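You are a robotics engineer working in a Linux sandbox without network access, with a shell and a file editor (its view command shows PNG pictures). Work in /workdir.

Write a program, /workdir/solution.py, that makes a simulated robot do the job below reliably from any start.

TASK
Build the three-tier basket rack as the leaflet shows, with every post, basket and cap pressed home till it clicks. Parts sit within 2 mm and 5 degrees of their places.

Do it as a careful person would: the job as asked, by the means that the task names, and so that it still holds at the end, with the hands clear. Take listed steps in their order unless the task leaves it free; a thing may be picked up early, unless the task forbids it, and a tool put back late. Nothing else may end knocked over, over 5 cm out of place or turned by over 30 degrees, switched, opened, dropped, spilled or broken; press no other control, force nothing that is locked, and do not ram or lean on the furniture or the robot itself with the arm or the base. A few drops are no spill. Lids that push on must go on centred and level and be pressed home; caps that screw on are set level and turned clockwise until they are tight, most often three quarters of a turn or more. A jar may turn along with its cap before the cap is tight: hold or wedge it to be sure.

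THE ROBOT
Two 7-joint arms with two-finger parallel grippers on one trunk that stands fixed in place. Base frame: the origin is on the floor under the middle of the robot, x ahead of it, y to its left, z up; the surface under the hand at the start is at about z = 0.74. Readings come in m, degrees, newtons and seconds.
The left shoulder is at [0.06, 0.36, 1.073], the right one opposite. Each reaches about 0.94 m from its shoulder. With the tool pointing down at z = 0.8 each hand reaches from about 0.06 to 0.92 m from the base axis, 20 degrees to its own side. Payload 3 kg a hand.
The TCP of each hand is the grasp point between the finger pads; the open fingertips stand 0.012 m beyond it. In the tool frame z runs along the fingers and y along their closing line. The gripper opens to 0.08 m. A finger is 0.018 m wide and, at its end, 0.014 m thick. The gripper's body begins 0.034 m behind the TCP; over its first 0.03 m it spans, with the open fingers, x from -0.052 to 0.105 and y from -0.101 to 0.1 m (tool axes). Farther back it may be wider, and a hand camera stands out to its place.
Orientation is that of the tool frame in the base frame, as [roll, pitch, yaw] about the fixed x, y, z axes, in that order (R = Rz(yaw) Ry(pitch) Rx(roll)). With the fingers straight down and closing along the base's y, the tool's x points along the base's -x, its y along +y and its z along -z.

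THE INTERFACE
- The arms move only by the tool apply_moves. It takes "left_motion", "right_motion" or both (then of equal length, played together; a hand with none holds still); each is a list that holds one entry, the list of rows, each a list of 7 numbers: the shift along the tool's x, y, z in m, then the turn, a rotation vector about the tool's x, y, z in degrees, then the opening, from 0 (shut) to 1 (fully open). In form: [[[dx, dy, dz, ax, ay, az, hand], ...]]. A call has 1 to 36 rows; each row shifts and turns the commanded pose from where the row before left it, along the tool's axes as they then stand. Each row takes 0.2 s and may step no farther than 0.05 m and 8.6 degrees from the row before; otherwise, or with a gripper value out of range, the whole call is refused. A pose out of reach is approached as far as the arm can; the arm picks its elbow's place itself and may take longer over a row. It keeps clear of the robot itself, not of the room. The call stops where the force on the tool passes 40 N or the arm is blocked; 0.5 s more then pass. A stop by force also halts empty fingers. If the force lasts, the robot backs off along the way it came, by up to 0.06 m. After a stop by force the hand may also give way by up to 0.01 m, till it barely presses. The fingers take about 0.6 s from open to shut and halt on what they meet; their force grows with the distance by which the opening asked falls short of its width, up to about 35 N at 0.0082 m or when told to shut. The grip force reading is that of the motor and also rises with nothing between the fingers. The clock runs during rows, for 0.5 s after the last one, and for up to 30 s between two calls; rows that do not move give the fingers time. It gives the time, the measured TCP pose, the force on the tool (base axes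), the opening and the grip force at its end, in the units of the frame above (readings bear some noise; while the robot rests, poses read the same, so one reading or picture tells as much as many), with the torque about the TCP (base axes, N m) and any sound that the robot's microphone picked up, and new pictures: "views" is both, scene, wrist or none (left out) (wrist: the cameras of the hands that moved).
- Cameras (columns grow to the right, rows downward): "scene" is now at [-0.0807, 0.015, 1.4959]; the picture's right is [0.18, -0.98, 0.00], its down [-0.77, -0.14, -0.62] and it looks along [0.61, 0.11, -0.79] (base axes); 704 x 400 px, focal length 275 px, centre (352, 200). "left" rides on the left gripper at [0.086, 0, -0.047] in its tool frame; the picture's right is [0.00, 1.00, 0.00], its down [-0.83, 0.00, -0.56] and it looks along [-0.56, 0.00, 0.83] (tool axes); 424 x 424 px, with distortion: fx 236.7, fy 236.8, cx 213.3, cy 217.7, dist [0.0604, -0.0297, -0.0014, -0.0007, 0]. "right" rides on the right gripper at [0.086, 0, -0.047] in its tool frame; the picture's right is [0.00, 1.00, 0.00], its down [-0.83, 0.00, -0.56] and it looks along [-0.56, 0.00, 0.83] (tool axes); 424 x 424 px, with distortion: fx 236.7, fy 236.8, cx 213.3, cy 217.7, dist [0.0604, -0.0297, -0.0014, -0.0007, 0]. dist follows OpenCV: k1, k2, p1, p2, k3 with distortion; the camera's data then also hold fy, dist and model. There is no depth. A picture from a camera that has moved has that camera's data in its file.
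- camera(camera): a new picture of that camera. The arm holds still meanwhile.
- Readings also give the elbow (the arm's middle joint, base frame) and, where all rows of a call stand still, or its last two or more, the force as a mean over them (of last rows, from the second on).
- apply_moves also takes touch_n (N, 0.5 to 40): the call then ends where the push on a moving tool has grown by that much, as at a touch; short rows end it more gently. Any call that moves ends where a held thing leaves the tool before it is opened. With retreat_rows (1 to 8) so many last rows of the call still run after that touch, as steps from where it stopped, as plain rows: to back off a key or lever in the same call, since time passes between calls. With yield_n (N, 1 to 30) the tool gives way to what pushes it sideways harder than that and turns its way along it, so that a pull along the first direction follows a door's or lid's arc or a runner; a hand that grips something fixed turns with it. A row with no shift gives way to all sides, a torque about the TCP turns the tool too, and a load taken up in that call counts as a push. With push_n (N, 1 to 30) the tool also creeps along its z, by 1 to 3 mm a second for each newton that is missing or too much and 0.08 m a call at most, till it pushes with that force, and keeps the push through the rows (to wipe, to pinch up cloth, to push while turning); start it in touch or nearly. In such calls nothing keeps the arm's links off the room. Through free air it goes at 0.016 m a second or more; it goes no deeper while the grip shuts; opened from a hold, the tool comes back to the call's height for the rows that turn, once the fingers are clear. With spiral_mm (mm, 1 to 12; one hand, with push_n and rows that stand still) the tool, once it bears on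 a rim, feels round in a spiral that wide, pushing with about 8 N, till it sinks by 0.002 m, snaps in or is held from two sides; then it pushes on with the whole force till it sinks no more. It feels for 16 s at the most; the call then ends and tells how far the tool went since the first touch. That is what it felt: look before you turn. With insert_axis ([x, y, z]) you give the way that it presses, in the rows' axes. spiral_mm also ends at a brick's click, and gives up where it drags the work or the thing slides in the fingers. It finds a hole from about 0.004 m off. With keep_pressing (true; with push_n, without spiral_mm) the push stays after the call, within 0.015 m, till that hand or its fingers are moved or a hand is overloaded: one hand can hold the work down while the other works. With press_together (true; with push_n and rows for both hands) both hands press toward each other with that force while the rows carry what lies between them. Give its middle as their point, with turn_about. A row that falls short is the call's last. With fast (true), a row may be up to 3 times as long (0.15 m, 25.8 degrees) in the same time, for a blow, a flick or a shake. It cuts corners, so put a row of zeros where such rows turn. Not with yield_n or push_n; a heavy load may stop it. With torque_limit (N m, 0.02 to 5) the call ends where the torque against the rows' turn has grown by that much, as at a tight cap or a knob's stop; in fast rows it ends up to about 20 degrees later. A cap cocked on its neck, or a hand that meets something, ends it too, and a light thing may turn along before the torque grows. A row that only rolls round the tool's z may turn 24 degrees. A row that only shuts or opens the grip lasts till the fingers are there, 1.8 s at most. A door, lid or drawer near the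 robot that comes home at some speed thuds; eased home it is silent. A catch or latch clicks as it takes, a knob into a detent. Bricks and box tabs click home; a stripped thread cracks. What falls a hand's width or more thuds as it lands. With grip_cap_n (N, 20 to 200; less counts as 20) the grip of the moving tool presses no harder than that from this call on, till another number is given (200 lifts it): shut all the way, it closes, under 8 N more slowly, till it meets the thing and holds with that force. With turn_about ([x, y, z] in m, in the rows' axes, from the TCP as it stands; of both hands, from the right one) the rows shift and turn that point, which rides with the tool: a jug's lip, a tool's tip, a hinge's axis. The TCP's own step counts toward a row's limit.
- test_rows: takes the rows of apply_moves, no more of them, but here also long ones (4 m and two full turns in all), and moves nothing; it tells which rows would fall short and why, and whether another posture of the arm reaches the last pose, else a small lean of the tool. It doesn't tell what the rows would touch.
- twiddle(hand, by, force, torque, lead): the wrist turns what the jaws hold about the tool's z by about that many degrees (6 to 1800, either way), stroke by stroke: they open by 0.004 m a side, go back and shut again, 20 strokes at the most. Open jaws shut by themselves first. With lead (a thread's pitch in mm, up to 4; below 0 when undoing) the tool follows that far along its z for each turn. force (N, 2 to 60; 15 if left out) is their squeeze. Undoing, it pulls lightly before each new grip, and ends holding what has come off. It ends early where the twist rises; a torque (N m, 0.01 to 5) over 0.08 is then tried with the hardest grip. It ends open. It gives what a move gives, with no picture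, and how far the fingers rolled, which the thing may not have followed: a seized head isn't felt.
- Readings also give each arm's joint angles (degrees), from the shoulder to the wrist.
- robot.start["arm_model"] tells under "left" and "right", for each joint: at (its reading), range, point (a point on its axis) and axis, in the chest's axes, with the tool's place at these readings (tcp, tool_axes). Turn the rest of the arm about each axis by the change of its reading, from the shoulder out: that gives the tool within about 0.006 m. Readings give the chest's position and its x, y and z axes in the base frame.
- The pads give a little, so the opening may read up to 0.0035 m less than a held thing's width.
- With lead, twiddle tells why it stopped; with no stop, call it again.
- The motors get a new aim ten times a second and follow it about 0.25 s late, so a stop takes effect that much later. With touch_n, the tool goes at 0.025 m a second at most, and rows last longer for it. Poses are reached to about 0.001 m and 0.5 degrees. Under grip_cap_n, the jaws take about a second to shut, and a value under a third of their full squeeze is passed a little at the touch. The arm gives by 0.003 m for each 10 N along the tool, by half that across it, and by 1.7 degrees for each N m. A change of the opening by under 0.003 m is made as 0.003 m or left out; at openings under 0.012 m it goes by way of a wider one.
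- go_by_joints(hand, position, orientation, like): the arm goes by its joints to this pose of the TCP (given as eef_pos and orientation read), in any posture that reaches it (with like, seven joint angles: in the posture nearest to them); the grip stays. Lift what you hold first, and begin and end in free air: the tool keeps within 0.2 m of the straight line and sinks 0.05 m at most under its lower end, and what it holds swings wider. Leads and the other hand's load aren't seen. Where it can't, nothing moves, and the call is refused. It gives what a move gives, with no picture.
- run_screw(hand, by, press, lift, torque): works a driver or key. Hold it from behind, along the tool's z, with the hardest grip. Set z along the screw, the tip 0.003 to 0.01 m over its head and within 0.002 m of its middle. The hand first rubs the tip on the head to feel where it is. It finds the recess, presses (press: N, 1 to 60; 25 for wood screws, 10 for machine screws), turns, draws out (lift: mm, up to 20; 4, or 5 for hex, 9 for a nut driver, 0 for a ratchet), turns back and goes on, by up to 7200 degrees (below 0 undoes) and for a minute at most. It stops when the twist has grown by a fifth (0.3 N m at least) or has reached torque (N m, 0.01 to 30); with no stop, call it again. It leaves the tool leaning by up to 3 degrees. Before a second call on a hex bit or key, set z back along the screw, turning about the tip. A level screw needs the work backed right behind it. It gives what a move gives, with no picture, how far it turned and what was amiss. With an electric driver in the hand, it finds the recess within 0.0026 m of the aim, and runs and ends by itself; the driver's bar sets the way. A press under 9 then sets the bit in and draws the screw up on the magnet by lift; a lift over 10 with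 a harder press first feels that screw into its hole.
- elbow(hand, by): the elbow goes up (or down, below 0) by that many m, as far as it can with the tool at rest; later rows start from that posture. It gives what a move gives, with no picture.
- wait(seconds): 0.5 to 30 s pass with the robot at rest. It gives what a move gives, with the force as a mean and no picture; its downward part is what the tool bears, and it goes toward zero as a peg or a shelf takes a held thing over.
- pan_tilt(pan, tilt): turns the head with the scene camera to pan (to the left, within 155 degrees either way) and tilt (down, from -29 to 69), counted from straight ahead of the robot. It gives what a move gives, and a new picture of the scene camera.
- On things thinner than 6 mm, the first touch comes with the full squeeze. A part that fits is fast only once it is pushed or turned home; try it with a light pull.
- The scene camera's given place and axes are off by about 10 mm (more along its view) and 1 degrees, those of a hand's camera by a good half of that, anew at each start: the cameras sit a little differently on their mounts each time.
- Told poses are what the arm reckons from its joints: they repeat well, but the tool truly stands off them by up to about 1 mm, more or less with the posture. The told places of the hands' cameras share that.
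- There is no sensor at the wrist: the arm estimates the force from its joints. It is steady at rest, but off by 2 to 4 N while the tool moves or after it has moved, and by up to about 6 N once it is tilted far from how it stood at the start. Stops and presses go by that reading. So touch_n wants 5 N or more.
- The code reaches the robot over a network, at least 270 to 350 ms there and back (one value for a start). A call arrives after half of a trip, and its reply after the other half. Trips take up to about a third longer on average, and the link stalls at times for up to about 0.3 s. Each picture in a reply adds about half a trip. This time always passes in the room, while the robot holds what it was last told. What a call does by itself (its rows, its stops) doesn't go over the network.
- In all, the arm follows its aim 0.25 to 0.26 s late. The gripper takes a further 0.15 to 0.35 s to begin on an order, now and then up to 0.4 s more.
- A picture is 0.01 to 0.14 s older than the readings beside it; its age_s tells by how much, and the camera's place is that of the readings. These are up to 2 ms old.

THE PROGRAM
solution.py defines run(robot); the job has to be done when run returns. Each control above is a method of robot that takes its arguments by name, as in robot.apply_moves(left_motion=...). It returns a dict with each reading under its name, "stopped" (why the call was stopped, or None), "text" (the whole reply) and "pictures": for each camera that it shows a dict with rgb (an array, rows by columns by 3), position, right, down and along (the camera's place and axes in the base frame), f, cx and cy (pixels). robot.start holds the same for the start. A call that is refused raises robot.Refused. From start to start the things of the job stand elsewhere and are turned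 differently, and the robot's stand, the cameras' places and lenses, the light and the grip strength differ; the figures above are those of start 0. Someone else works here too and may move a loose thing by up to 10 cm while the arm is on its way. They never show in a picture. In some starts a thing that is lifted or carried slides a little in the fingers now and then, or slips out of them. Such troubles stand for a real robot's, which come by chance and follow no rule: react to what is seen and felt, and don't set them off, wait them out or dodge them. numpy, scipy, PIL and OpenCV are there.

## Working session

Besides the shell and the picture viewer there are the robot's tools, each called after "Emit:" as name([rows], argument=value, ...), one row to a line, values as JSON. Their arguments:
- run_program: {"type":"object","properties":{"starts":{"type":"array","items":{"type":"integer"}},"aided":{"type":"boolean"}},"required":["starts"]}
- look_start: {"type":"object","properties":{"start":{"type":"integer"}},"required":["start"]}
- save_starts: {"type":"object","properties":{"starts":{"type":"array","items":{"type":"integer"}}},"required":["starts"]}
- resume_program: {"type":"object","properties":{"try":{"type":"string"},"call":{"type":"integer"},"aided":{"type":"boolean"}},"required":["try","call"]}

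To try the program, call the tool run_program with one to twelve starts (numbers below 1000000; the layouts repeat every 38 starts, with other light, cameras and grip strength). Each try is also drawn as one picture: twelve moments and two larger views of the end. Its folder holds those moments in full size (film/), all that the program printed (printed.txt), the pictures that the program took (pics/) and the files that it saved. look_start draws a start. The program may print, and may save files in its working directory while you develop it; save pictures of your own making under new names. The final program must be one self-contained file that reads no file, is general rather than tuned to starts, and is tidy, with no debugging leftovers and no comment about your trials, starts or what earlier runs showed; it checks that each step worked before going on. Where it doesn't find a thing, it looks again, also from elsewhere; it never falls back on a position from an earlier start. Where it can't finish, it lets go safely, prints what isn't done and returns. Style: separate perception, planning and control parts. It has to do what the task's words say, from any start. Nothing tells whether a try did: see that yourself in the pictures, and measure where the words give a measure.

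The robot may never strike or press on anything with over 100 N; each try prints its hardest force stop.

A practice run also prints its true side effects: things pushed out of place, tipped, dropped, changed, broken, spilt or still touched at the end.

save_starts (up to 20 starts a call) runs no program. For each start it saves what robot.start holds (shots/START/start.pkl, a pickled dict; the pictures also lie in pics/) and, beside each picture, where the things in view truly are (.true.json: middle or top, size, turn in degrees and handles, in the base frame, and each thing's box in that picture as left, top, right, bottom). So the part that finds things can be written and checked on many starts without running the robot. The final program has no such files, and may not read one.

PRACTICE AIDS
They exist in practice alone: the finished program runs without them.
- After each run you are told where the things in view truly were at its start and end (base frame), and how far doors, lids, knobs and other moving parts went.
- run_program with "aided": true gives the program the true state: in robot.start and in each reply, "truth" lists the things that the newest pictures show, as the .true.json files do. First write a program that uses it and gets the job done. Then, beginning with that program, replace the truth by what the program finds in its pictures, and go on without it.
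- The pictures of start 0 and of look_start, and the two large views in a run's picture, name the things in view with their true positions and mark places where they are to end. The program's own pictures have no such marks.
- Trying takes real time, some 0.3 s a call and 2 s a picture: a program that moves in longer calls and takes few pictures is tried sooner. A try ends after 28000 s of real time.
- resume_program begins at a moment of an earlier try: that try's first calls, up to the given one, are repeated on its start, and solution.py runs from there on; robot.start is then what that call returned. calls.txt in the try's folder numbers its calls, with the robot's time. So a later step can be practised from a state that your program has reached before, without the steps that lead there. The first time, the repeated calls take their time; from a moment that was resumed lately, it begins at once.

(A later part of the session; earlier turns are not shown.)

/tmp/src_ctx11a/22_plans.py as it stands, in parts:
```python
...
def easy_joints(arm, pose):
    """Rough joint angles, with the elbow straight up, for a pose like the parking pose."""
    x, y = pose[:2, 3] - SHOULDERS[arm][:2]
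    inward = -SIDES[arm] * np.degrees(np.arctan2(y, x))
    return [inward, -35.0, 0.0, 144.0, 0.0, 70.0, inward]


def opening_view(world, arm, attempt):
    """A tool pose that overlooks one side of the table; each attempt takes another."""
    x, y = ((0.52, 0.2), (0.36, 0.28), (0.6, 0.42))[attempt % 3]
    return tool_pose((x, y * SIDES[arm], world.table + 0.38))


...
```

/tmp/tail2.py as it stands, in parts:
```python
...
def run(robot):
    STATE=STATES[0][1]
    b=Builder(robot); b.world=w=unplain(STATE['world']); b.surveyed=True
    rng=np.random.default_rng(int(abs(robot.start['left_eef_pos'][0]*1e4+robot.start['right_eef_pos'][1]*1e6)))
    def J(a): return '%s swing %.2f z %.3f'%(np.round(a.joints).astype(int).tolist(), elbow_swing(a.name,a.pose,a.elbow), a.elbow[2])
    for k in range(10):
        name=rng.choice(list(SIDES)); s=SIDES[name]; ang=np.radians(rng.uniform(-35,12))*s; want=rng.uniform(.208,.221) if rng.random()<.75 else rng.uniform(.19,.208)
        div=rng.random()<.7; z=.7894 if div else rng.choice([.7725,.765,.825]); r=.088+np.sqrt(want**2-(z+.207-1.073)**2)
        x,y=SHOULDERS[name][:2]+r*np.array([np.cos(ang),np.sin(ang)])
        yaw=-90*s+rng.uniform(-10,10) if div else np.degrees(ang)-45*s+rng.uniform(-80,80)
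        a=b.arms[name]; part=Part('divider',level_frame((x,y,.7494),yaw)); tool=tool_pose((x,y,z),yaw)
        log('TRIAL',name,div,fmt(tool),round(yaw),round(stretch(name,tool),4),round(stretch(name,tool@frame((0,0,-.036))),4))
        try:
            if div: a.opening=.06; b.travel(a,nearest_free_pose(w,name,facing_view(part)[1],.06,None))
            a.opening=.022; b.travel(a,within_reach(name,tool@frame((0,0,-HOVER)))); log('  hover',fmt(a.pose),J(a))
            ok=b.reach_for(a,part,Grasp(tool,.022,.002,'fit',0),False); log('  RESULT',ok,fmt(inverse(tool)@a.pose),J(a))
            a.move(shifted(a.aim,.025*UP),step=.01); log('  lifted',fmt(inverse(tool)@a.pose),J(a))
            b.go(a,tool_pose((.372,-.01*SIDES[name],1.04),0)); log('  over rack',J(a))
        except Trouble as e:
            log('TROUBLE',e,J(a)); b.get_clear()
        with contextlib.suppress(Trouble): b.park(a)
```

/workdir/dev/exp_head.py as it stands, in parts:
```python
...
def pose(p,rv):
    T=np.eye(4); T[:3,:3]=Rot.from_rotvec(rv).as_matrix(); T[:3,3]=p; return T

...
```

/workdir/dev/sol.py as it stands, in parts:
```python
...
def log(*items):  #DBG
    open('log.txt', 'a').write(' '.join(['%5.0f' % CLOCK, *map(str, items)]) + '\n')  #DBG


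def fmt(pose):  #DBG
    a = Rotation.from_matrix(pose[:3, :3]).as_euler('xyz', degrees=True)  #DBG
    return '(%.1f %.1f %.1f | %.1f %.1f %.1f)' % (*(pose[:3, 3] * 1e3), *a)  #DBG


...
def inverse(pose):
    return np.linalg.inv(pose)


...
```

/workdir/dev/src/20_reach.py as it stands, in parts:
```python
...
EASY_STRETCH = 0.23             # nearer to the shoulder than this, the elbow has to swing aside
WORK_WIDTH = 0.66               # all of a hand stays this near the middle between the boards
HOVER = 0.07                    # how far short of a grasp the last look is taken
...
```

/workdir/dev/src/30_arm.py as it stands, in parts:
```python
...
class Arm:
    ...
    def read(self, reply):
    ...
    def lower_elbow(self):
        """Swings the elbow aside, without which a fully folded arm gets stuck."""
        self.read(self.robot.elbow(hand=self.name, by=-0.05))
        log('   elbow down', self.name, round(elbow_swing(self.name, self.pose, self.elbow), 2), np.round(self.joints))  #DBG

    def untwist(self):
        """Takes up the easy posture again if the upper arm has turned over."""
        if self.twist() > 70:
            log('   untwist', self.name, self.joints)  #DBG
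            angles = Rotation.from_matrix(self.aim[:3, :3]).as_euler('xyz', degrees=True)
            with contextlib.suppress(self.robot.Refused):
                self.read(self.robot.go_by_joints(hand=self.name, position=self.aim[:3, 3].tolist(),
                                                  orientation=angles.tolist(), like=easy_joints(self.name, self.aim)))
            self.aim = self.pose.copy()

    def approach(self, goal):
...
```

```bash
cd /workdir; cat runs/054_*/log.txt | grep "TRIAL\|elbow down\|RESULT\|TROUBLE\|STOP\|off " | cut -c7-150
```

```text
TRIAL left True (317.0 223.9 789.4 | 180.0 0.0 88.6) -91 0.2168 0.2068
   elbow down left 0.17 [ 91. -31. -79. 166. -60.  36. -23.]
   off 0 16.4 0.1 (317.0 223.9 825.4 | 180.0 0.0 88.6) [115.2, -2.2, -93.9, 173.7, -21.7, 6.6, -48.5]
TROUBLE the left arm fell short of its goal [115, -2, -94, 174, -22, 7, -48] swing 0.02 z 1.389
TRIAL right True (340.2 -313.5 789.4 | -180.0 0.0 -97.1) 83 0.2105 0.2002
   elbow down right 0.17 [ 72. -31. -78. 167. -59.  36. -34.]
   off 0 25.2 0.3 (340.2 -313.5 825.4 | -180.0 0.0 -97.1) [56.3, -22.7, -63.4, 173.3, -50.6, 26.2, -40.6]
TROUBLE the right arm fell short of its goal [56, -23, -63, 173, -51, 26, -41] swing 0.11 z 1.379
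TRIAL left False (305.3 296.5 765.0 | 180.0 0.0 149.3) -31 0.1938 0.1777
   elbow down left -0.17 [-58. -30.  90. 166.  66.  32. -61.]
  RESULT True (0.3 -0.8 -0.2 | -0.2 0.1 0.2) [-76, -33, 120, 167, 99, 28, -82] swing -0.20 z 1.316
TRIAL left False (295.6 206.9 765.0 | -180.0 0.0 -180.0) 0 0.2178 0.2036
   elbow down left -0.18 [-40. -30.  90. 166.  67.  33. -12.]
  RESULT True (0.8 1.5 0.5 | -0.2 0.0 0.1) [-63, -33, 122, 163, 94, 28, -31] swing -0.20 z 1.314
TRIAL left False (328.1 295.2 772.5 | -180.0 0.0 -172.0) 8 0.2098 0.1964
   elbow down left -0.17 [-56. -29.  86. 166.  64.  33. -21.]
  RESULT True (-0.3 -0.1 -0.2 | -0.1 -0.2 -0.1) [-81, -30, 120, 165, 92, 25, -41] swing -0.19 z 1.327
TRIAL right True (321.1 -338.1 789.4 | 180.0 0.0 -87.8) 92 0.1901 0.1787
   elbow down right 0.17 [ 68. -31. -79. 166. -60.  36. -48.]
  RESULT True (0.4 -0.3 0.0 | -0.1 0.2 -0.2) [-84, -22, 113, 169, 84, 20, -145] swing -0.15 z 1.354
TRIAL right False (312.6 -408.5 772.5 | -180.0 0.0 -141.4) 39 0.1934 0.1787
   elbow down right -0.17 [-81. -30.  87. 166.  65.  34. -93.]
  RESULT True (-0.5 -1.1 0.3 | 0.3 0.1 -0.0) [-102, -30, 118, 167, 95, 26, -114] swing -0.19 z 1.326
TRIAL right True (343.9 -353.4 789.4 | -180.0 0.0 -100.0) 80 0.2104 0.2001
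   off 0 2.0 0.2 (375.8 -352.6 874.4 | 180.0 0.0 170.0) [0.1, -15.4, 1.9, 171.4, 1.5, 24.0, 10.4]
   elbow down right 0.18 [ 65. -32. -79. 166. -61.  37. -38.]
   off 0 24.0 0.2 (343.9 -353.4 825.4 | -180.0 0.0 -100.0) [48.3, -21.8, -62.9, 173.3, -49.8, 25.6, -46.0]
TROUBLE the right arm fell short of its goal [48, -22, -63, 173, -50, 26, -46] swing 0.11 z 1.380
TRIAL left True (312.4 221.1 789.4 | -180.0 0.0 90.3) -90 0.2142 0.2042
   elbow down left 0.18 [ 92. -33. -79. 166. -60.  38. -20.]
   off 0 19.8 0.4 (312.4 221.1 825.4 | 180.0 0.0 90.3) [77.8, -19.5, -64.3, 172.7, -48.2, 23.9, -28.9]
TROUBLE the left arm fell short of its goal [78, -20, -64, 173, -48, 24, -29] swing 0.10 z 1.383
TRIAL left True (303.7 262.2 789.4 | 180.0 0.0 87.7) -92 0.1907 0.1793
   elbow down left -0.18 [ -42.  -33.   80.  166.   61.   38. -112.]
  RESULT True (0.5 -0.2 0.1 | -0.1 -0.2 -0.1) [-65, -24, 112, 169, 86, 22, -129] swing -0.16 z 1.350
TRIAL right False (342.2 -380.9 772.5 | -180.0 0.0 -103.2) 77 0.2163 0.2033
   elbow down right -0.18 [ -74.  -31.   87.  166.   66.   34. -125.]
  RESULT True (0.3 0.4 -0.3 | 0.2 0.1 0.1) [-98, -32, 119, 164, 91, 27, -143] swing -0.20 z 1.321
TRIAL right True (351.9 -348.1 789.4 | 180.0 0.0 -88.7) 91 0.218 0.2081
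   elbow down right -0.17 [ -60.  -30.   78.  167.   60.   35. -129.]
  RESULT True (0.6 -0.5 0.8 | 0.5 0.1 -0.1) [-95, -22, 118, 165, 80, 20, -145] swing -0.15 z 1.351
TRIAL right False (308.1 -318.8 765.0 | 180.0 0.0 -76.2) 104 0.1922 0.176
   elbow down right -0.18 [ -63.  -30.   90.  166.   67.   33. -140.]
  RESULT True (-0.0 -0.5 0.2 | -0.0 -0.1 -0.1) [-81, -33, 120, 167, 99, 29, -161] swing -0.21 z 1.314
   off 17 2.1 0.1 (322.5 -316.5 875.3 | 180.0 0.0 -76.2) [-43.8, -55.5, 76.3, 173.5, 72.2, 57.4, -140.0]
TRIAL right False (344.4 -349.6 765.0 | 180.0 0.0 151.1) -29 0.221 0.207
   elbow down right -0.17 [-70. -30.  90. 166.  66.  32. -14.]
  RESULT True (-0.2 0.4 -0.2 | 0.0 -0.1 -0.0) [-94, -33, 122, 163, 93, 28, -33] swing -0.20 z 1.313
TRIAL right False (334.7 -400.4 825.0 | -180.0 0.0 -96.9) 83 0.194 0.1897
   elbow down right 0.17 [ 44. -37. -65. 167. -52.  44. -56.]
  RESULT True (0.7 0.7 -0.5 | 0.0 -0.1 -0.1) [-69, -17, 79, 173, 58, 19, -130] swing -0.10 z 1.380
TRIAL left True (331.1 407.0 789.4 | 180.0 0.0 92.9) -87 0.2022 0.1915
   elbow down left 0.17 [ 53. -31. -78. 166. -59.  36. -57.]
  RESULT True (-0.5 0.1 -0.6 | -0.0 -0.1 0.0) [-126, -10, 135, 169, 68, 8, -145] swing -0.08 z 1.373
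TRIAL left False (335.8 233.6 825.0 | 180.0 0.0 104.0) -76 0.2192 0.2154
  RESULT True (-1.3 0.3 -0.4 | 0.0 -0.2 0.1) [24, -4, 0, 173, 1, 11, -52] swing -0.00 z 1.394
TRIAL left True (345.0 355.3 789.4 | 180.0 0.0 88.6) -91 0.2114 0.2011
   elbow down left 0.17 [ 64. -32. -79. 166. -60.  37. -50.]
   off 0 24.5 0.2 (345.0 355.3 825.4 | 180.0 0.0 88.6) [50.1, -23.4, -66.0, 172.9, -52.5, 26.9, -56.1]
TROUBLE the left arm fell short of its goal [50, -23, -66, 173, -52, 27, -56] swing 0.12 z 1.376
TRIAL right True (322.5 -387.5 789.4 | -180.0 0.0 -92.2) 88 0.1919 0.1806
   elbow down right 0.17 [ 57. -31. -78. 166. -58.  36. -54.]
  RESULT True (0.5 0.1 0.5 | -0.1 -0.1 0.0) [-97, -20, 115, 169, 83, 19, -151] swing -0.14 z 1.357
TRIAL right True (350.3 -336.7 789.4 | -180.0 0.0 -96.3) 84 0.2172 0.2072
   elbow down right 0.17 [ 68. -32. -79. 166. -60.  37. -38.]
   off 0 17.9 0.2 (350.3 -336.7 825.4 | -180.0 0.0 -96.3) [105.7, -1.9, -107.1, 173.6, -19.0, 6.1, -66.3]
TROUBLE the right arm fell short of its goal [106, -2, -107, 174, -19, 6, -66] swing 0.02 z 1.388
   off 4 14.9 0.0 (355.4 -337.2 823.5 | 180.0 -0.1 -96.2) [89.7, -2.1, -91.2, 173.7, -19.2, 6.7, -66.2]
TRIAL left False (337.3 331.9 765.0 | 180.0 0.0 142.6) -37 0.2158 0.2015
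   elbow down left -0.18 [-67. -30.  90. 165.  66.  33. -77.]
  RESULT True (0.3 -0.5 0.0 | 0.2 0.1 0.1) [-90, -33, 121, 164, 94, 28, -96] swing -0.20 z 1.314
TRIAL left True (336.0 298.3 789.4 | 180.0 0.0 83.7) -96 0.2093 0.199
   elbow down left 0.17 [ 75. -31. -78. 167. -59.  36. -44.]
   off 0 27.5 0.2 (336.0 298.3 825.4 | 180.0 0.0 83.7) [57.7, -23.2, -61.7, 173.7, -50.5, 26.5, -51.0]
TROUBLE the left arm fell short of its goal [58, -23, -62, 174, -50, 26, -51] swing 0.11 z 1.379
TRIAL right True (302.3 -204.9 789.4 | -180.0 0.0 -90.7) 89 0.2139 0.2038
   elbow down right -0.18 [-31. -32.  79. 166.  61.  37. -98.]
  RESULT True (-0.1 0.3 0.5 | -0.2 0.0 -0.1) [-60, -24, 115, 166, 81, 22, -113] swing -0.16 z 1.346
TRIAL right True (344.5 -293.3 789.4 | -180.0 0.0 -90.1) 90 0.2181 0.2082
   elbow down right 0.17 [ 76. -31. -79. 166. -60.  36. -36.]
   off 0 14.0 0.5 (344.5 -293.3 825.4 | -180.0 0.0 -90.1) [148.6, 13.7, -123.1, 173.0, 37.8, 18.7, -101.2]
TROUBLE the right arm fell short of its goal [149, 14, -123, 173, 38, 19, -101] swing -0.07 z 1.391
TRIAL right True (337.5 -357.5 789.4 | 180.0 0.0 -81.9) 98 0.2044 0.1938
   elbow down right -0.17 [ -62.  -31.   78.  166.   60.   36. -138.]
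  RESULT True (-0.8 -0.6 0.6 | 0.2 -0.2 0.2) [-93, -21, 116, 167, 81, 19, -154] swing -0.14 z 1.354
TRIAL left True (323.0 236.4 789.4 | 180.0 0.0 96.5) -83 0.2166 0.2066
   elbow down left -0.17 [-38. -32.  79. 166.  60.  37. -99.]
  RESULT True (0.1 0.1 0.5 | -0.0 -0.1 -0.2) [-69, -24, 116, 165, 80, 22, -114] swing -0.16 z 1.347
TRIAL right True (342.3 -342.5 789.4 | 180.0 0.0 -81.7) 98 0.2094 0.199
   elbow down right -0.17 [ -60.  -32.   79.  166.   60.   37. -136.]
  RESULT True (0.5 -0.4 0.4 | 0.2 0.0 0.0) [-90, -23, 115, 166, 82, 21, -151] swing -0.15 z 1.349
TRIAL left False (338.2 247.3 825.0 | 180.0 0.0 134.9) -45 0.2161 0.2122
   elbow down left -0.16 [-29. -35.  63. 168.  50.  42. -57.]
  RESULT True (-0.6 -0.6 0.1 | -0.2 0.0 -0.1) [-48, -13, 84, 170, 50, 17, -56] swing -0.09 z 1.383
TRIAL left True (331.5 411.0 789.4 | 180.0 0.0 93.9) -86 0.2033 0.1926
   elbow down left 0.17 [ 53. -32. -79. 166. -60.  36. -56.]
  RESULT True (-0.9 0.0 0.4 | 0.1 0.1 0.0) [-126, -12, 134, 169, 69, 9, -145] swing -0.08 z 1.371
TRIAL left True (349.2 360.1 789.4 | 180.0 0.0 93.6) -86 0.2153 0.2052
   elbow down left 0.17 [ 63. -31. -78. 166. -59.  36. -46.]
   off 0 20.2 0.2 (349.2 360.1 825.4 | 180.0 0.0 93.6) [49.8, -20.0, -65.5, 172.5, -49.4, 23.9, -53.9]
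TROUBLE the left arm fell short of its goal [50, -20, -66, 172, -49, 24, -54] swing 0.11 z 1.382
TRIAL left True (311.3 226.3 789.4 | 180.0 0.0 87.5) -93 0.2111 0.2008
   elbow down left 0.17 [ 91. -30. -78. 166. -59.  36. -25.]
   off 0 24.8 0.1 (311.3 226.3 825.4 | 180.0 0.0 87.5) [74.8, -22.1, -63.0, 173.3, -50.3, 25.9, -31.7]
TROUBLE the left arm fell short of its goal [75, -22, -63, 173, -50, 26, -32] swing 0.11 z 1.380
TRIAL right False (342.5 -302.3 825.0 | -180.0 0.0 170.7) -9 0.2045 0.2004
   elbow down right -0.16 [-40. -35.  63. 168.  50.  42. -14.]
  RESULT True (-0.9 0.5 -0.4 | 0.0 0.1 0.0) [-53, -14, 81, 171, 53, 18, -15] swing -0.09 z 1.382
TRIAL left True (327.0 242.1 789.4 | 180.0 0.0 84.7) -95 0.2178 0.2079
   elbow down left 0.17 [ 87. -31. -79. 166. -60.  36. -31.]
  RESULT True (0.0 -0.3 -3.0 | -0.1 0.2 0.3) [165, -7, -154, 170, -45, 5, -40] swing 0.04 z 1.377
   off 0 18.6 0.3 (327.0 242.1 814.4 | -180.0 0.0 84.7) [161.7, -5.9, -149.4, 171.2, -39.7, 4.8, -43.9]
TROUBLE the left arm fell short of its goal [162, -6, -149, 171, -40, 5, -44] swing 0.04 z 1.380
TRIAL left True (285.3 215.5 789.4 | -180.0 0.0 82.5) -97 0.1953 0.1842
   elbow down left -0.17 [ -30.  -30.   78.  167.   58.   36. -104.]
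  RESULT True (0.0 0.1 0.1 | -0.0 0.0 -0.3) [-58, -22, 114, 168, 83, 20, -122] swing -0.15 z 1.354
TRIAL right False (322.7 -337.4 772.5 | -180.0 0.0 -167.1) 13 0.199 0.1849
   elbow down right -0.17 [-65. -30.  87. 166.  64.  34. -51.]
  RESULT True (-0.9 -0.8 0.9 | 0.1 -0.3 0.1) [-88, -30, 119, 166, 95, 26, -73] swing -0.19 z 1.326
TRIAL right True (348.7 -319.6 789.4 | -180.0 0.0 -91.9) 88 0.2175 0.2076
   elbow down right 0.17 [ 71. -32. -79. 166. -61.  37. -39.]
   off 0 14.6 0.4 (348.7 -319.6 825.4 | -180.0 0.0 -91.9) [144.7, 13.5, -124.7, 173.2, 38.0, 18.4, -105.9]
TROUBLE the right arm fell short of its goal [145, 14, -125, 173, 38, 18, -106] swing -0.07 z 1.391
TRIAL right True (342.9 -390.2 789.4 | 180.0 0.0 -83.1) 97 0.2109 0.2006
   elbow down right 0.17 [ 56. -31. -78. 167. -59.  36. -63.]
   off 0 24.8 0.1 (342.9 -390.2 825.4 | 180.0 0.0 -83.1) [40.8, -22.1, -63.0, 173.3, -49.9, 25.9, -70.3]
TROUBLE the right arm fell short of its goal [41, -22, -63, 173, -50, 26, -70] swing 0.11 z 1.380
TRIAL left True (346.4 393.5 789.4 | 180.0 0.0 86.8) -93 0.2145 0.2045
   elbow down left 0.18 [ 57. -32. -79. 166. -61.  37. -59.]
   off 0 19.6 0.6 (346.4 393.5 825.4 | 180.0 0.0 86.8) [43.3, -19.7, -65.3, 172.5, -48.5, 24.2, -67.8]
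TROUBLE the left arm fell short of its goal [43, -20, -65, 172, -48, 24, -68] swing 0.10 z 1.382
TRIAL left True (344.6 412.8 789.4 | 180.0 0.0 96.1) -84 0.2155 0.2055
   elbow down left -0.17 [ -74.  -32.   79.  167.   60.   36. -135.]
  RESULT True (1.0 0.0 0.5 | -0.2 0.2 -0.1) [-105, -24, 116, 165, 80, 21, -150] swing -0.15 z 1.348
TRIAL left True (320.0 224.9 789.4 | 180.0 0.0 80.9) -99 0.2189 0.209
   elbow down left -0.18 [ -36.  -33.   79.  166.   61.   38. -112.]
  RESULT True (-0.0 -0.1 0.6 | 0.3 0.0 -0.1) [-66, -25, 115, 165, 80, 23, -127] swing -0.16 z 1.345
```

```bash
cd /workdir; cat runs/054_*/log.txt | grep "hover\|elbow down" | cut -c7-150 | paste - - 2>/dev/null | head -0; python3 - <<'EOF'
import glob,re
rows=[]
for f in sorted(glob.glob('/workdir/runs/054_*/log.txt')):
    h=None
    for l in open(f):
        if ' hover ' in l: h=l
        if 'elbow down' in l: rows.append((eval(re.search(r'\[.*\]',h).group()),l.split()[4],h.split('swing')[1].strip()))
for r in sorted(rows,key=lambda r:r[0][2]): print(r)
EOF
```

```text
([11, -22, -25, 171, -18, 30, -80], '0.17', '0.05 z 1.394')
([11, -12, -25, 171, -14, 21, -87], '0.17', '0.03 z 1.398')
([20, -12, -23, 171, -13, 20, -82], '0.17', '0.03 z 1.398')
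([15, -12, -18, 171, -11, 20, -79], '0.17', '0.02 z 1.398')
([22, -12, -18, 171, -11, 20, -73], '0.17', '0.02 z 1.398')
([4, -12, -17, 171, -10, 20, -90], '0.17', '0.02 z 1.398')
([3, -7, -16, 171, -8, 16, -44], '-0.17', '0.01 z 1.396')
([14, -11, -16, 171, -9, 20, -72], '0.18', '0.02 z 1.398')
([9, -7, -15, 171, -8, 16, -76], '-0.18', '0.01 z 1.397')
([6, -11, -15, 171, -9, 20, -94], '0.18', '0.02 z 1.399')
([5, -11, -13, 171, -7, 20, -89], '0.17', '0.02 z 1.399')
([18, -11, -10, 171, -6, 20, -69], '0.17', '0.01 z 1.399')
([13, -11, -10, 171, -6, 20, -75], '0.17', '0.01 z 1.399')
([22, -11, -10, 171, -6, 20, -73], '0.17', '0.01 z 1.399')
([-2, -11, -10, 171, -7, 20, -90], '-0.17', '0.01 z 1.399')
([23, -5, -9, 171, -4, 14, -13], '-0.17', '0.01 z 1.395')
([29, -11, -9, 171, -6, 20, -67], '-0.18', '0.01 z 1.399')
([30, -11, -8, 171, -4, 20, -68], '0.17', '0.01 z 1.399')
([7, -11, -6, 172, -4, 19, -87], '-0.17', '0.01 z 1.399')
([15, -5, -6, 171, -2, 14, -93], '-0.18', '0.00 z 1.395')
([17, -11, -6, 171, -4, 20, -82], '0.17', '0.01 z 1.399')
([8, -11, -4, 171, -2, 20, -86], '0.17', '0.00 z 1.399')
([6, -11, -4, 171, -2, 20, -94], '-0.17', '0.00 z 1.399')
([31, -11, -4, 171, -2, 20, -63], '0.17', '0.00 z 1.399')
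([-3, -12, -4, 171, -2, 20, -102], '0.17', '0.00 z 1.399')
([8, -5, -3, 171, 0, 14, -32], '-0.18', '0.00 z 1.395')
([30, -11, -2, 171, -1, 20, -60], '0.18', '0.00 z 1.399')
([29, -11, -1, 171, -1, 20, -63], '0.17', '0.00 z 1.399')
([0, -11, 1, 171, 1, 20, -98], '-0.17', '-0.00 z 1.399')
([24, -11, 1, 171, 1, 20, -59], '-0.17', '-0.00 z 1.399')
([27, -11, 1, 171, 1, 20, -72], '-0.18', '-0.00 z 1.399')
([12, -7, 2, 171, 0, 16, 22], '-0.17', '-0.00 z 1.397')
([19, -20, 4, 171, 3, 29, -25], '-0.16', '-0.01 z 1.398')
([28, -11, 5, 171, 3, 20, -59], '-0.18', '-0.01 z 1.399')
([1, -7, 5, 171, 2, 16, -9], '-0.17', '-0.00 z 1.397')
([7, -20, 6, 171, 4, 29, 18], '-0.16', '-0.01 z 1.398')
([28, -11, 6, 171, 4, 20, -67], '-0.17', '-0.01 z 1.399')
([-7, -5, 11, 171, 4, 14, 29], '-0.17', '-0.01 z 1.395')
([13, -5, 22, 171, 8, 14, 28], '-0.18', '-0.01 z 1.395')
```

```bash
cd /workdir/dev; ./pe <<'EOF'
sub('30_arm.py','''        """Swings the elbow aside, without which a fully folded arm gets stuck."""
''','''        """Swings the elbow down on its inner side, without which a fully folded arm gets stuck."""
        if self.joints[2] < INWARD_TWIST:
            self.take_posture(twisted_inward(self.joints))
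''',1)
sub('30_arm.py','''            angles = Rotation.from_matrix(self.aim[:3, :3]).as_euler('xyz', degrees=True)
            with contextlib.suppress(self.robot.Refused):
                self.read(self.robot.go_by_joints(hand=self.name, position=self.aim[:3, 3].tolist(),
                                                  orientation=angles.tolist(), like=easy_joints(self.name, self.aim)))
            self.aim = self.pose.copy()
''','''            self.take_posture(easy_joints(self.name, self.aim))

    def take_posture(self, joints):
        """Comes as near to these joint angles as the arm can with the tool where it is."""
        angles = Rotation.from_matrix(self.aim[:3, :3]).as_euler('xyz', degrees=True)
        with contextlib.suppress(self.robot.Refused):
            self.read(self.robot.go_by_joints(hand=self.name, position=self.aim[:3, 3].tolist(),
                                              orientation=angles.tolist(), like=joints))
        log('   posture', np.round(joints), np.round(self.joints), fmt(inverse(self.aim) @ self.pose))  #DBG
        self.aim = self.pose.copy()
''',1)
sub('20_reach.py','''WORK_WIDTH = ''','''INWARD_TWIST = 20               # an upper arm turned so far lets the elbow swing to the inner side
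WORK_WIDTH = ''',1)
sub('22_plans.py','''def opening_view(''','''def twisted_inward(joints):
    """Rough joint angles that keep the tool of a folded arm in place, with the upper arm turned inward."""
    return (joints + (INWARD_TWIST - joints[2]) * np.array([-1, 0, 1, 0, 0.55, 0, -0.4])).tolist()


def opening_view(''',1)
EOF
sed -i 's/div=rng.random()<.7/div=rng.random()<.85/' /tmp/tail2.py; python3 build.py /tmp/tail2.py
```

```text
(no output)
```

Emit:
run_program(starts=[441,452,455,425])

```text
start 441: the program ran to its end; ended at 363 s after 242 calls; force stops 0; side effects: none; picture: runs/055_start441/film.png
truly, at the start (base frame, m): footed blue basket middle [0.705, 0.076, 0.767], turned -13.0 degrees; white basket divider middle [0.655, 0.347, 0.774], turned -87.0 degrees; white basket divider middle [0.63, -0.262, 0.774], turned -91.0 degrees; pink basket middle [0.855, 0.332, 0.772], turned 92.0 degrees; yellow basket middle [0.89, -0.23, 0.772], turned 2.0 degrees; grey post middle [0.708, 0.44, 0.793], turned 93.0 degrees; grey post middle [0.711, 0.38, 0.793], turned 93.0 degrees; grey post middle [0.714, 0.32, 0.793], turned 93.0 degrees; grey post middle [0.717, 0.26, 0.793], turned 93.0 degrees; grey post middle [0.689, -0.173, 0.793], turned 89.0 degrees; grey post middle [0.688, -0.233, 0.793], turned 89.0 degrees; grey post middle [0.687, -0.293, 0.793], turned 89.0 degrees; grey post middle [0.687, -0.353, 0.793], turned 89.0 degrees; grey dome cap middle [0.589, 0.478, 0.752], turned 130.0 degrees; grey dome cap middle [0.587, 0.364, 0.752], turned 161.0 degrees; grey dome cap middle [0.666, -0.059, 0.752], turned 41.0 degrees
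truly, at the end (base frame, m): footed blue basket middle [0.705, 0.076, 0.767], turned -13.0 degrees; white basket divider middle [0.655, 0.347, 0.774], turned -87.0 degrees; white basket divider middle [0.63, -0.262, 0.774], turned -91.0 degrees; pink basket middle [0.855, 0.332, 0.772], turned 92.0 degrees; yellow basket middle [0.89, -0.23, 0.772], turned 2.0 degrees; grey post middle [0.708, 0.44, 0.793], turned 93.0 degrees; grey post middle [0.711, 0.38, 0.793], turned 93.0 degrees; grey post middle [0.714, 0.32, 0.793], turned 93.0 degrees; grey post middle [0.717, 0.26, 0.793], turned 93.0 degrees; grey post middle [0.689, -0.173, 0.793], turned 89.0 degrees; grey post middle [0.688, -0.233, 0.793], turned 89.0 degrees; grey post middle [0.687, -0.293, 0.793], turned 89.0 degrees; grey post middle [0.687, -0.353, 0.793], turned 89.0 degrees; grey dome cap middle [0.589, 0.478, 0.752], turned 130.0 degrees; grey dome cap middle [0.587, 0.364, 0.752], turned 161.0 degrees; grey dome cap middle [0.666, -0.059, 0.752], turned 41.0 degrees

start 452: the program ran to its end; ended at 384 s after 248 calls; force stops 0; side effects: none; picture: runs/055_start452/film.png
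truly, at the start (base frame, m): footed blue basket middle [0.805, 0.056, 0.767], turned -173.0 degrees; white basket divider middle [0.639, 0.377, 0.774], turned -93.0 degrees; white basket divider middle [0.636, -0.248, 0.774], turned -91.0 degrees; pink basket middle [0.858, 0.295, 0.772], turned 174.0 degrees; yellow basket middle [0.877, -0.212, 0.772], turned -46.0 degrees; grey post middle [0.702, 0.464, 0.793], turned 87.0 degrees; grey post middle [0.699, 0.404, 0.793], turned 87.0 degrees; grey post middle [0.695, 0.344, 0.793], turned 87.0 degrees; grey post middle [0.692, 0.284, 0.793], turned 87.0 degrees; grey post middle [0.695, -0.159, 0.793], turned 89.0 degrees; grey post middle [0.694, -0.219, 0.793], turned 89.0 degrees; grey post middle [0.693, -0.279, 0.793], turned 89.0 degrees; grey post middle [0.693, -0.339, 0.793], turned 89.0 degrees; grey dome cap middle [0.585, 0.46, 0.752], turned 126.0 degrees; grey dome cap middle [0.634, 0.207, 0.752], turned 120.0 degrees; grey dome cap middle [0.619, -0.036, 0.752], turned -116.0 degrees
truly, at the end (base frame, m): footed blue basket middle [0.805, 0.056, 0.767], turned -173.0 degrees; white basket divider middle [0.639, 0.377, 0.774], turned -93.0 degrees; white basket divider middle [0.636, -0.248, 0.774], turned -91.0 degrees; pink basket middle [0.858, 0.295, 0.772], turned 174.0 degrees; yellow basket middle [0.877, -0.212, 0.772], turned -46.0 degrees; grey post middle [0.702, 0.464, 0.793], turned 87.0 degrees; grey post middle [0.699, 0.404, 0.793], turned 87.0 degrees; grey post middle [0.695, 0.344, 0.793], turned 87.0 degrees; grey post middle [0.692, 0.284, 0.793], turned 87.0 degrees; grey post middle [0.695, -0.159, 0.793], turned 89.0 degrees; grey post middle [0.694, -0.219,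 0.793], turned 89.0 degrees; grey post middle [0.693, -0.279, 0.793], turned 89.0 degrees; grey post middle [0.693, -0.339, 0.793], turned 89.0 degrees; grey dome cap middle [0.585, 0.46, 0.752], turned 126.0 degrees; grey dome cap middle [0.634, 0.207, 0.752], turned 120.0 degrees; grey dome cap middle [0.619, -0.036, 0.752], turned -116.0 degrees

start 455: the program ran to its end; ended at 367 s after 243 calls; force stops 0; side effects: none; picture: runs/055_start455/film.png
truly, at the start (base frame, m): footed blue basket middle [0.738, 0.014, 0.767], turned -24.0 degrees; white basket divider middle [0.632, 0.305, 0.774], turned -90.0 degrees; white basket divider middle [0.647, -0.322, 0.774], turned -89.0 degrees; pink basket middle [0.865, 0.313, 0.772], turned 135.0 degrees; yellow basket middle [0.86, -0.259, 0.772], turned -72.0 degrees; grey post middle [0.69, 0.395, 0.793], turned 90.0 degrees; grey post middle [0.69, 0.335, 0.793], turned 90.0 degrees; grey post middle [0.69, 0.275, 0.793], turned 90.0 degrees; grey post middle [0.69, 0.215, 0.793], turned 90.0 degrees; grey post middle [0.704, -0.231, 0.793], turned 91.0 degrees; grey post middle [0.705, -0.291, 0.793], turned 91.0 degrees; grey post middle [0.705, -0.351, 0.793], turned 91.0 degrees; grey post middle [0.706, -0.411, 0.793], turned 91.0 degrees; grey dome cap middle [0.656, 0.484, 0.752], turned 169.0 degrees; grey dome cap middle [0.595, 0.155, 0.752], turned 92.0 degrees; grey dome cap middle [0.606, -0.156, 0.752], turned 134.0 degrees
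truly, at the end (base frame, m): footed blue basket middle [0.738, 0.014, 0.767], turned -24.0 degrees; white basket divider middle [0.632, 0.305, 0.774], turned -90.0 degrees; white basket divider middle [0.647, -0.322, 0.774], turned -89.0 degrees; pink basket middle [0.865, 0.313, 0.772], turned 135.0 degrees; yellow basket middle [0.86, -0.259, 0.772], turned -72.0 degrees; grey post middle [0.69, 0.395, 0.793], turned 90.0 degrees; grey post middle [0.69, 0.335, 0.793], turned 90.0 degrees; grey post middle [0.69, 0.275, 0.793], turned 90.0 degrees; grey post middle [0.69, 0.215, 0.793], turned 90.0 degrees; grey post middle [0.704, -0.231, 0.793], turned 91.0 degrees; grey post middle [0.705, -0.291, 0.793], turned 91.0 degrees; grey post middle [0.705, -0.351, 0.793], turned 91.0 degrees; grey post middle [0.706, -0.411, 0.793], turned 91.0 degrees; grey dome cap middle [0.656, 0.484, 0.752], turned 169.0 degrees; grey dome cap middle [0.595, 0.155, 0.752], turned 92.0 degrees; grey dome cap middle [0.606, -0.156, 0.752], turned 134.0 degrees

start 425: the program ran to its end; ended at 385 s after 252 calls; force stops 0; side effects: none; picture: runs/055_start425/film.png
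truly, at the start (base frame, m): footed blue basket middle [0.651, 0.057, 0.767], turned -136.0 degrees; white basket divider middle [0.59, 0.364, 0.774], turned -93.0 degrees; white basket divider middle [0.603, -0.267, 0.774], turned -94.0 degrees; pink basket middle [0.833, 0.317, 0.772], turned -164.0 degrees; yellow basket middle [0.825, -0.313, 0.772], turned 78.0 degrees; grey post middle [0.653, 0.45, 0.793], turned 87.0 degrees; grey post middle [0.65, 0.39, 0.793], turned 87.0 degrees; grey post middle [0.646, 0.331, 0.793], turned 87.0 degrees; grey post middle [0.643, 0.271, 0.793], turned 87.0 degrees; grey post middle [0.666, -0.181, 0.793], turned 86.0 degrees; grey post middle [0.663, -0.241, 0.793], turned 86.0 degrees; grey post middle [0.659, -0.301, 0.793], turned 86.0 degrees; grey post middle [0.655, -0.361, 0.793], turned 86.0 degrees; grey dome cap middle [0.537, 0.495, 0.752], turned 167.0 degrees; grey dome cap middle [0.677, 0.507, 0.751], turned -1.0 degrees; grey dome cap middle [0.672, -0.103, 0.752], turned -4.0 degrees
truly, at the end (base frame, m): footed blue basket middle [0.651, 0.057, 0.767], turned -136.0 degrees; white basket divider middle [0.59, 0.364, 0.774], turned -93.0 degrees; white basket divider middle [0.603, -0.267, 0.774], turned -94.0 degrees; pink basket middle [0.833, 0.317, 0.772], turned -164.0 degrees; yellow basket middle [0.825, -0.313, 0.772], turned 78.0 degrees; grey post middle [0.653, 0.45, 0.793], turned 87.0 degrees; grey post middle [0.65, 0.39, 0.793], turned 87.0 degrees; grey post middle [0.646, 0.331, 0.793], turned 87.0 degrees; grey post middle [0.643, 0.271, 0.793], turned 87.0 degrees; grey post middle [0.666, -0.181, 0.793], turned 86.0 degrees; grey post middle [0.663, -0.241, 0.793], turned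 86.0 degrees; grey post middle [0.659, -0.301, 0.793], turned 86.0 degrees; grey post middle [0.655, -0.361, 0.793], turned 86.0 degrees; grey dome cap middle [0.537, 0.495, 0.752], turned 167.0 degrees; grey dome cap middle [0.677, 0.507, 0.751], turned -1.0 degrees; grey dome cap middle [0.672, -0.103, 0.752], turned -4.0 degrees
```

```bash
cd /workdir; cat runs/055_*/log.txt | grep -c "RESULT True";  cat runs/055_*/log.txt | grep "posture\|RESULT F\|TROUBLE\|STOP\|off \|TEXT\|elbow down [a-z]* 0" | cut -c7-170; grep -A12 -m1 TRIAL runs/055_start441/log.txt
```

```text
40
   posture [  8. -11.  20. 171.  11.  20. -71.] [ 11. -12.  21. 171.  12.  20. -71.] (-0.3 0.4 -0.5 | -0.2 0.0 -0.1)
   posture [-12. -11.  20. 171.  11.  20. -82.] [ -7. -12.  19. 171.  11.  20. -81.] (-0.1 -0.3 -0.3 | 0.0 0.1 -0.0)
   posture [ -5. -11.  20. 171.  11.  20. -80.] [ -2. -12.  20. 171.  11.  21. -80.] (0.0 -0.1 -0.2 | 0.2 0.1 0.0)
   posture [ -0. -11.  20. 171.  10.  20. -86.] [  1. -12.  22. 171.  12.  21. -87.] (-0.0 -0.3 -0.3 | -0.1 0.3 0.0)
   posture [ -0. -11.  20. 171.  10.  20. -87.] [  1. -12.  22. 171.  12.  20. -88.] (-0.3 -0.5 0.2 | -0.0 0.1 0.2)
   posture [-30. -12.  20. 171.  11.  20. -97.] [-29. -12.  25. 171.  16.  20. -99.] (0.2 0.2 -0.0 | 0.2 -0.2 -0.1)
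   posture [-14. -11.  20. 171.  11.  20. -83.] [ -8. -12.  17. 171.   9.  21. -81.] (0.1 -0.1 -0.5 | 0.2 0.1 0.1)
   posture [ -25.  -11.   20.  171.   11.   20. -108.] [ -18.  -12.   18.  171.   10.   21. -106.] (0.4 0.6 -0.5 | 0.1 0.1 -0.0)
   posture [ 16. -11.  20. 171.  10.  20. -62.] [ 18. -12.  20. 171.  11.  20. -62.] (0.2 -0.1 -0.3 | 0.3 0.1 0.1)
   posture [ 11. -11.  20. 171.  11.  20. -77.] [ 14. -12.  20. 171.  12.  20. -77.] (0.2 0.1 -0.2 | 0.0 0.0 0.0)
   posture [-26.  -7.  20. 171.  13.  16. -91.] [-24.  -8.  23. 171.  11.  16. -89.] (0.2 -0.1 0.1 | -0.0 -0.1 -0.1)
   posture [-19. -11.  20. 171.  12.  20. -98.] [-13. -12.  18. 171.  11.  20. -97.] (0.1 0.0 0.3 | -0.1 -0.2 0.0)
   posture [ -12.   -5.   20.  171.   11.   14. -103.] [ -7.  -6.  19. 171.   6.  14. -98.] (0.1 0.4 -0.3 | 0.0 0.2 0.2)
   posture [-17.  -5.  20. 171.  10.  14.  24.] [-15.  -5.  20. 171.   8.  14.  26.] (-0.3 0.1 -0.4 | -0.1 0.0 -0.0)
   posture [ -33.  -12.   20.  171.    9.   20. -104.] [ -28.  -12.   24.  171.   13.   20. -106.] (0.0 -0.3 0.4 | 0.2 0.2 0.1)
   posture [ -34.  -12.   20.  171.   10.   21. -104.] [ -29.  -12.   24.  171.   14.   21. -106.] (0.1 0.2 -0.0 | -0.0 -0.1 -0.3)
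   posture [-20.  -5.  20. 171.  11.  14. -47.] [-16.  -5.  19. 171.   6.  14. -43.] (0.1 -0.1 0.0 | -0.0 0.0 0.1)
   posture [-18. -12.  20. 171.  11.  21. -89.] [-11. -12.  20. 171.  11.  20. -87.] (0.0 -0.5 -0.0 | -0.1 0.2 -0.2)
   off 0 2.9 0.2 (420.0 -508.0 1120.3 | 180.0 0.0 180.0) [-16.1, -30.4, -5.3, 140.9, -2.9, 69.2, -19.7]
   posture [ -28.  -11.   20.  171.   10.   20. -101.] [ -24.  -12.   22.  171.   13.   20. -103.] (0.5 -0.2 0.3 | 0.3 0.0 0.0)
   posture [ -27.  -12.   20.  171.   10.   20. -100.] [ -22.  -12.   21.  171.   13.   20. -101.] (0.3 -0.1 -0.2 | 0.0 -0.1 0.1)
   posture [-17. -12.  20. 171.  10.  20. -90.] [-10. -12.  20. 171.  12.  20. -90.] (-0.1 0.3 -0.5 | -0.2 -0.1 -0.0)
   posture [-30. -12.  20. 171.  10.  20. -98.] [ -27.  -12.   24.  171.   14.   21. -100.] (0.1 -0.4 -0.3 | 0.0 -0.1 0.2)
   posture [ 14. -12.  20. 171.  11.  20. -64.] [ 16. -12.  20. 171.  11.  20. -64.] (-0.0 -0.0 0.0 | -0.0 -0.1 0.1)
   posture [ -33.  -11.   20.  171.   11.   20. -106.] [ -31.  -12.   25.  171.   15.   21. -108.] (-0.0 0.4 -0.3 | -0.0 0.0 -0.2)
   off 0 2.1 0.2 (372.0 -10.0 1040.0 | 180.0 0.0 180.0) [-2.2, -14.3, 50.5, 133.4, 13.2, 56.4, 39.8]
   posture [-20. -11.  20. 171.  11.  20. -89.] [-15. -12.  19. 171.  10.  21. -88.] (0.0 -0.2 -0.8 | 0.0 -0.1 -0.1)
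   posture [ -29.  -12.   20.  171.   10.   20. -109.] [ -20.  -12.   20.  171.   12.   20. -109.] (0.0 -0.3 -0.0 | -0.1 0.0 -0.1)
   posture [-16. -11.  20. 171.  11.  20. -86.] [-12. -12.  19. 171.  11.  21. -85.] (-0.0 0.3 -0.4 | 0.2 0.1 -0.2)
   posture [ -36.  -12.   20.  171.   10.   21. -118.] [ -29.  -12.   20.  171.   12.   20. -119.] (0.2 0.4 -0.1 | 0.3 0.2 0.1)
   posture [ -4. -11.  20. 171.  11.  20. -84.] [  1. -12.  21. 171.  13.  21. -84.] (0.1 0.1 -0.1 | -0.1 -0.2 -0.1)
   posture [-20. -11.  20. 171.  11.  20. -89.] [-14. -12.  20. 171.  12.  20. -88.] (-0.2 0.0 0.0 | -0.1 -0.0 0.1)
   posture [  8. -11.  20. 171.  10.  20. -72.] [ 11. -12.  21. 171.  11.  20. -72.] (0.2 -0.4 -0.3 | -0.0 0.2 -0.0)
   posture [ -7. -20.  20. 171.  12.  29.  12.] [ -4. -21.  19. 171.  14.  30.  11.] (-0.4 0.2 0.3 | -0.0 0.1 -0.1)
   posture [  5. -12.  20. 172.  11.  20. -79.] [  7. -12.  20. 171.  12.  21. -80.] (0.6 -0.1 -0.1 | 0.1 -0.1 -0.2)
   posture [ 12. -11.  20. 171.  11.  20. -73.] [ 14. -12.  22. 171.  13.  20. -73.] (0.2 0.3 -0.1 | -0.1 0.0 0.0)
   posture [-18. -12.  20. 171.  10.  20. -95.] [-15. -12.  24. 171.  14.  20. -96.] (-0.2 -0.5 0.1 | 0.1 0.1 0.2)
   posture [-14. -11.  20. 171.  10.  20. -92.] [ -7. -12.  18. 171.  10.  20. -90.] (-0.5 0.4 -0.4 | -0.2 0.1 0.0)
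   posture [ 11. -12.  20. 171.  12.  20. -75.] [ 12. -12.  19. 171.  12.  20. -74.] (-0.3 -0.3 0.3 | -0.1 -0.3 -0.1)
   posture [ -31.  -12.   20.  171.   10.   21. -102.] [ -25.  -12.   23.  171.   14.   20. -103.] (-0.2 0.1 -0.1 | 0.3 0.0 0.1)
   posture [ 13. -12.  20. 171.  11.  20. -67.] [ 15. -12.  19. 171.  11.  20. -67.] (-0.1 0.1 -0.0 | 0.0 -0.1 0.1)
   posture [  7. -11.  20. 171.  11.  20. -62.] [ 11. -12.  20. 171.  12.  20. -62.] (0.1 0.1 0.3 | -0.0 -0.1 -0.0)
    0 TRIAL right False (342.2 -380.9 772.5 | -180.0 0.0 -103.2) 77 0.2163 0.2033
    8   hover (373.6 -383.9 842.4 | -180.0 0.1 -103.0) [9, -7, -16, 171, -7, 16, -77] swing 0.01 z 1.397
   10    posture [-26.  -7.  20. 171.  13.  16. -91.] [-24.  -8.  23. 171.  11.  16. -89.] (0.2 -0.1 0.1 | -0.0 -0.1 -0.1)
   12    elbow down right -0.17 [ -74.  -30.   87.  166.   64.   34. -125.]
   17   RESULT True (0.0 0.3 -0.3 | -0.0 -0.1 -0.1) [-100, -30, 120, 164, 90, 26, -143] swing -0.19 z 1.325
   18   lifted (0.2 0.5 -25.4 | -0.1 -0.1 -0.1) [-91, -23, 108, 167, 78, 23, -135] swing -0.15 z 1.353
   27    elbow right -0.28 -> -0.07 [  6. -38.  21.]
   30   over rack [-4, -14, 52, 133, 13, 57, 40] swing -0.06 z 1.392
   37 TRIAL right True (351.9 -348.1 789.4 | 180.0 0.0 -88.7) 91 0.218 0.2081
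   45   hover (376.1 -347.6 859.4 | 180.0 0.2 -88.6) [7, -11, -6, 171, -2, 20, -88] swing 0.01 z 1.399
   47    posture [-19. -11.  20. 171.  12.  20. -98.] [-13. -12.  18. 171.  11.  20. -97.] (0.1 0.0 0.3 | -0.1 -0.2 0.0)
   50    elbow down right -0.17 [ -60.  -31.   78.  167.   59.   36. -129.]
   54   RESULT True (0.3 -0.0 -0.3 | 0.0 0.1 -0.1) [-94, -22, 118, 165, 78, 20, -143] swing -0.14 z 1.352
```

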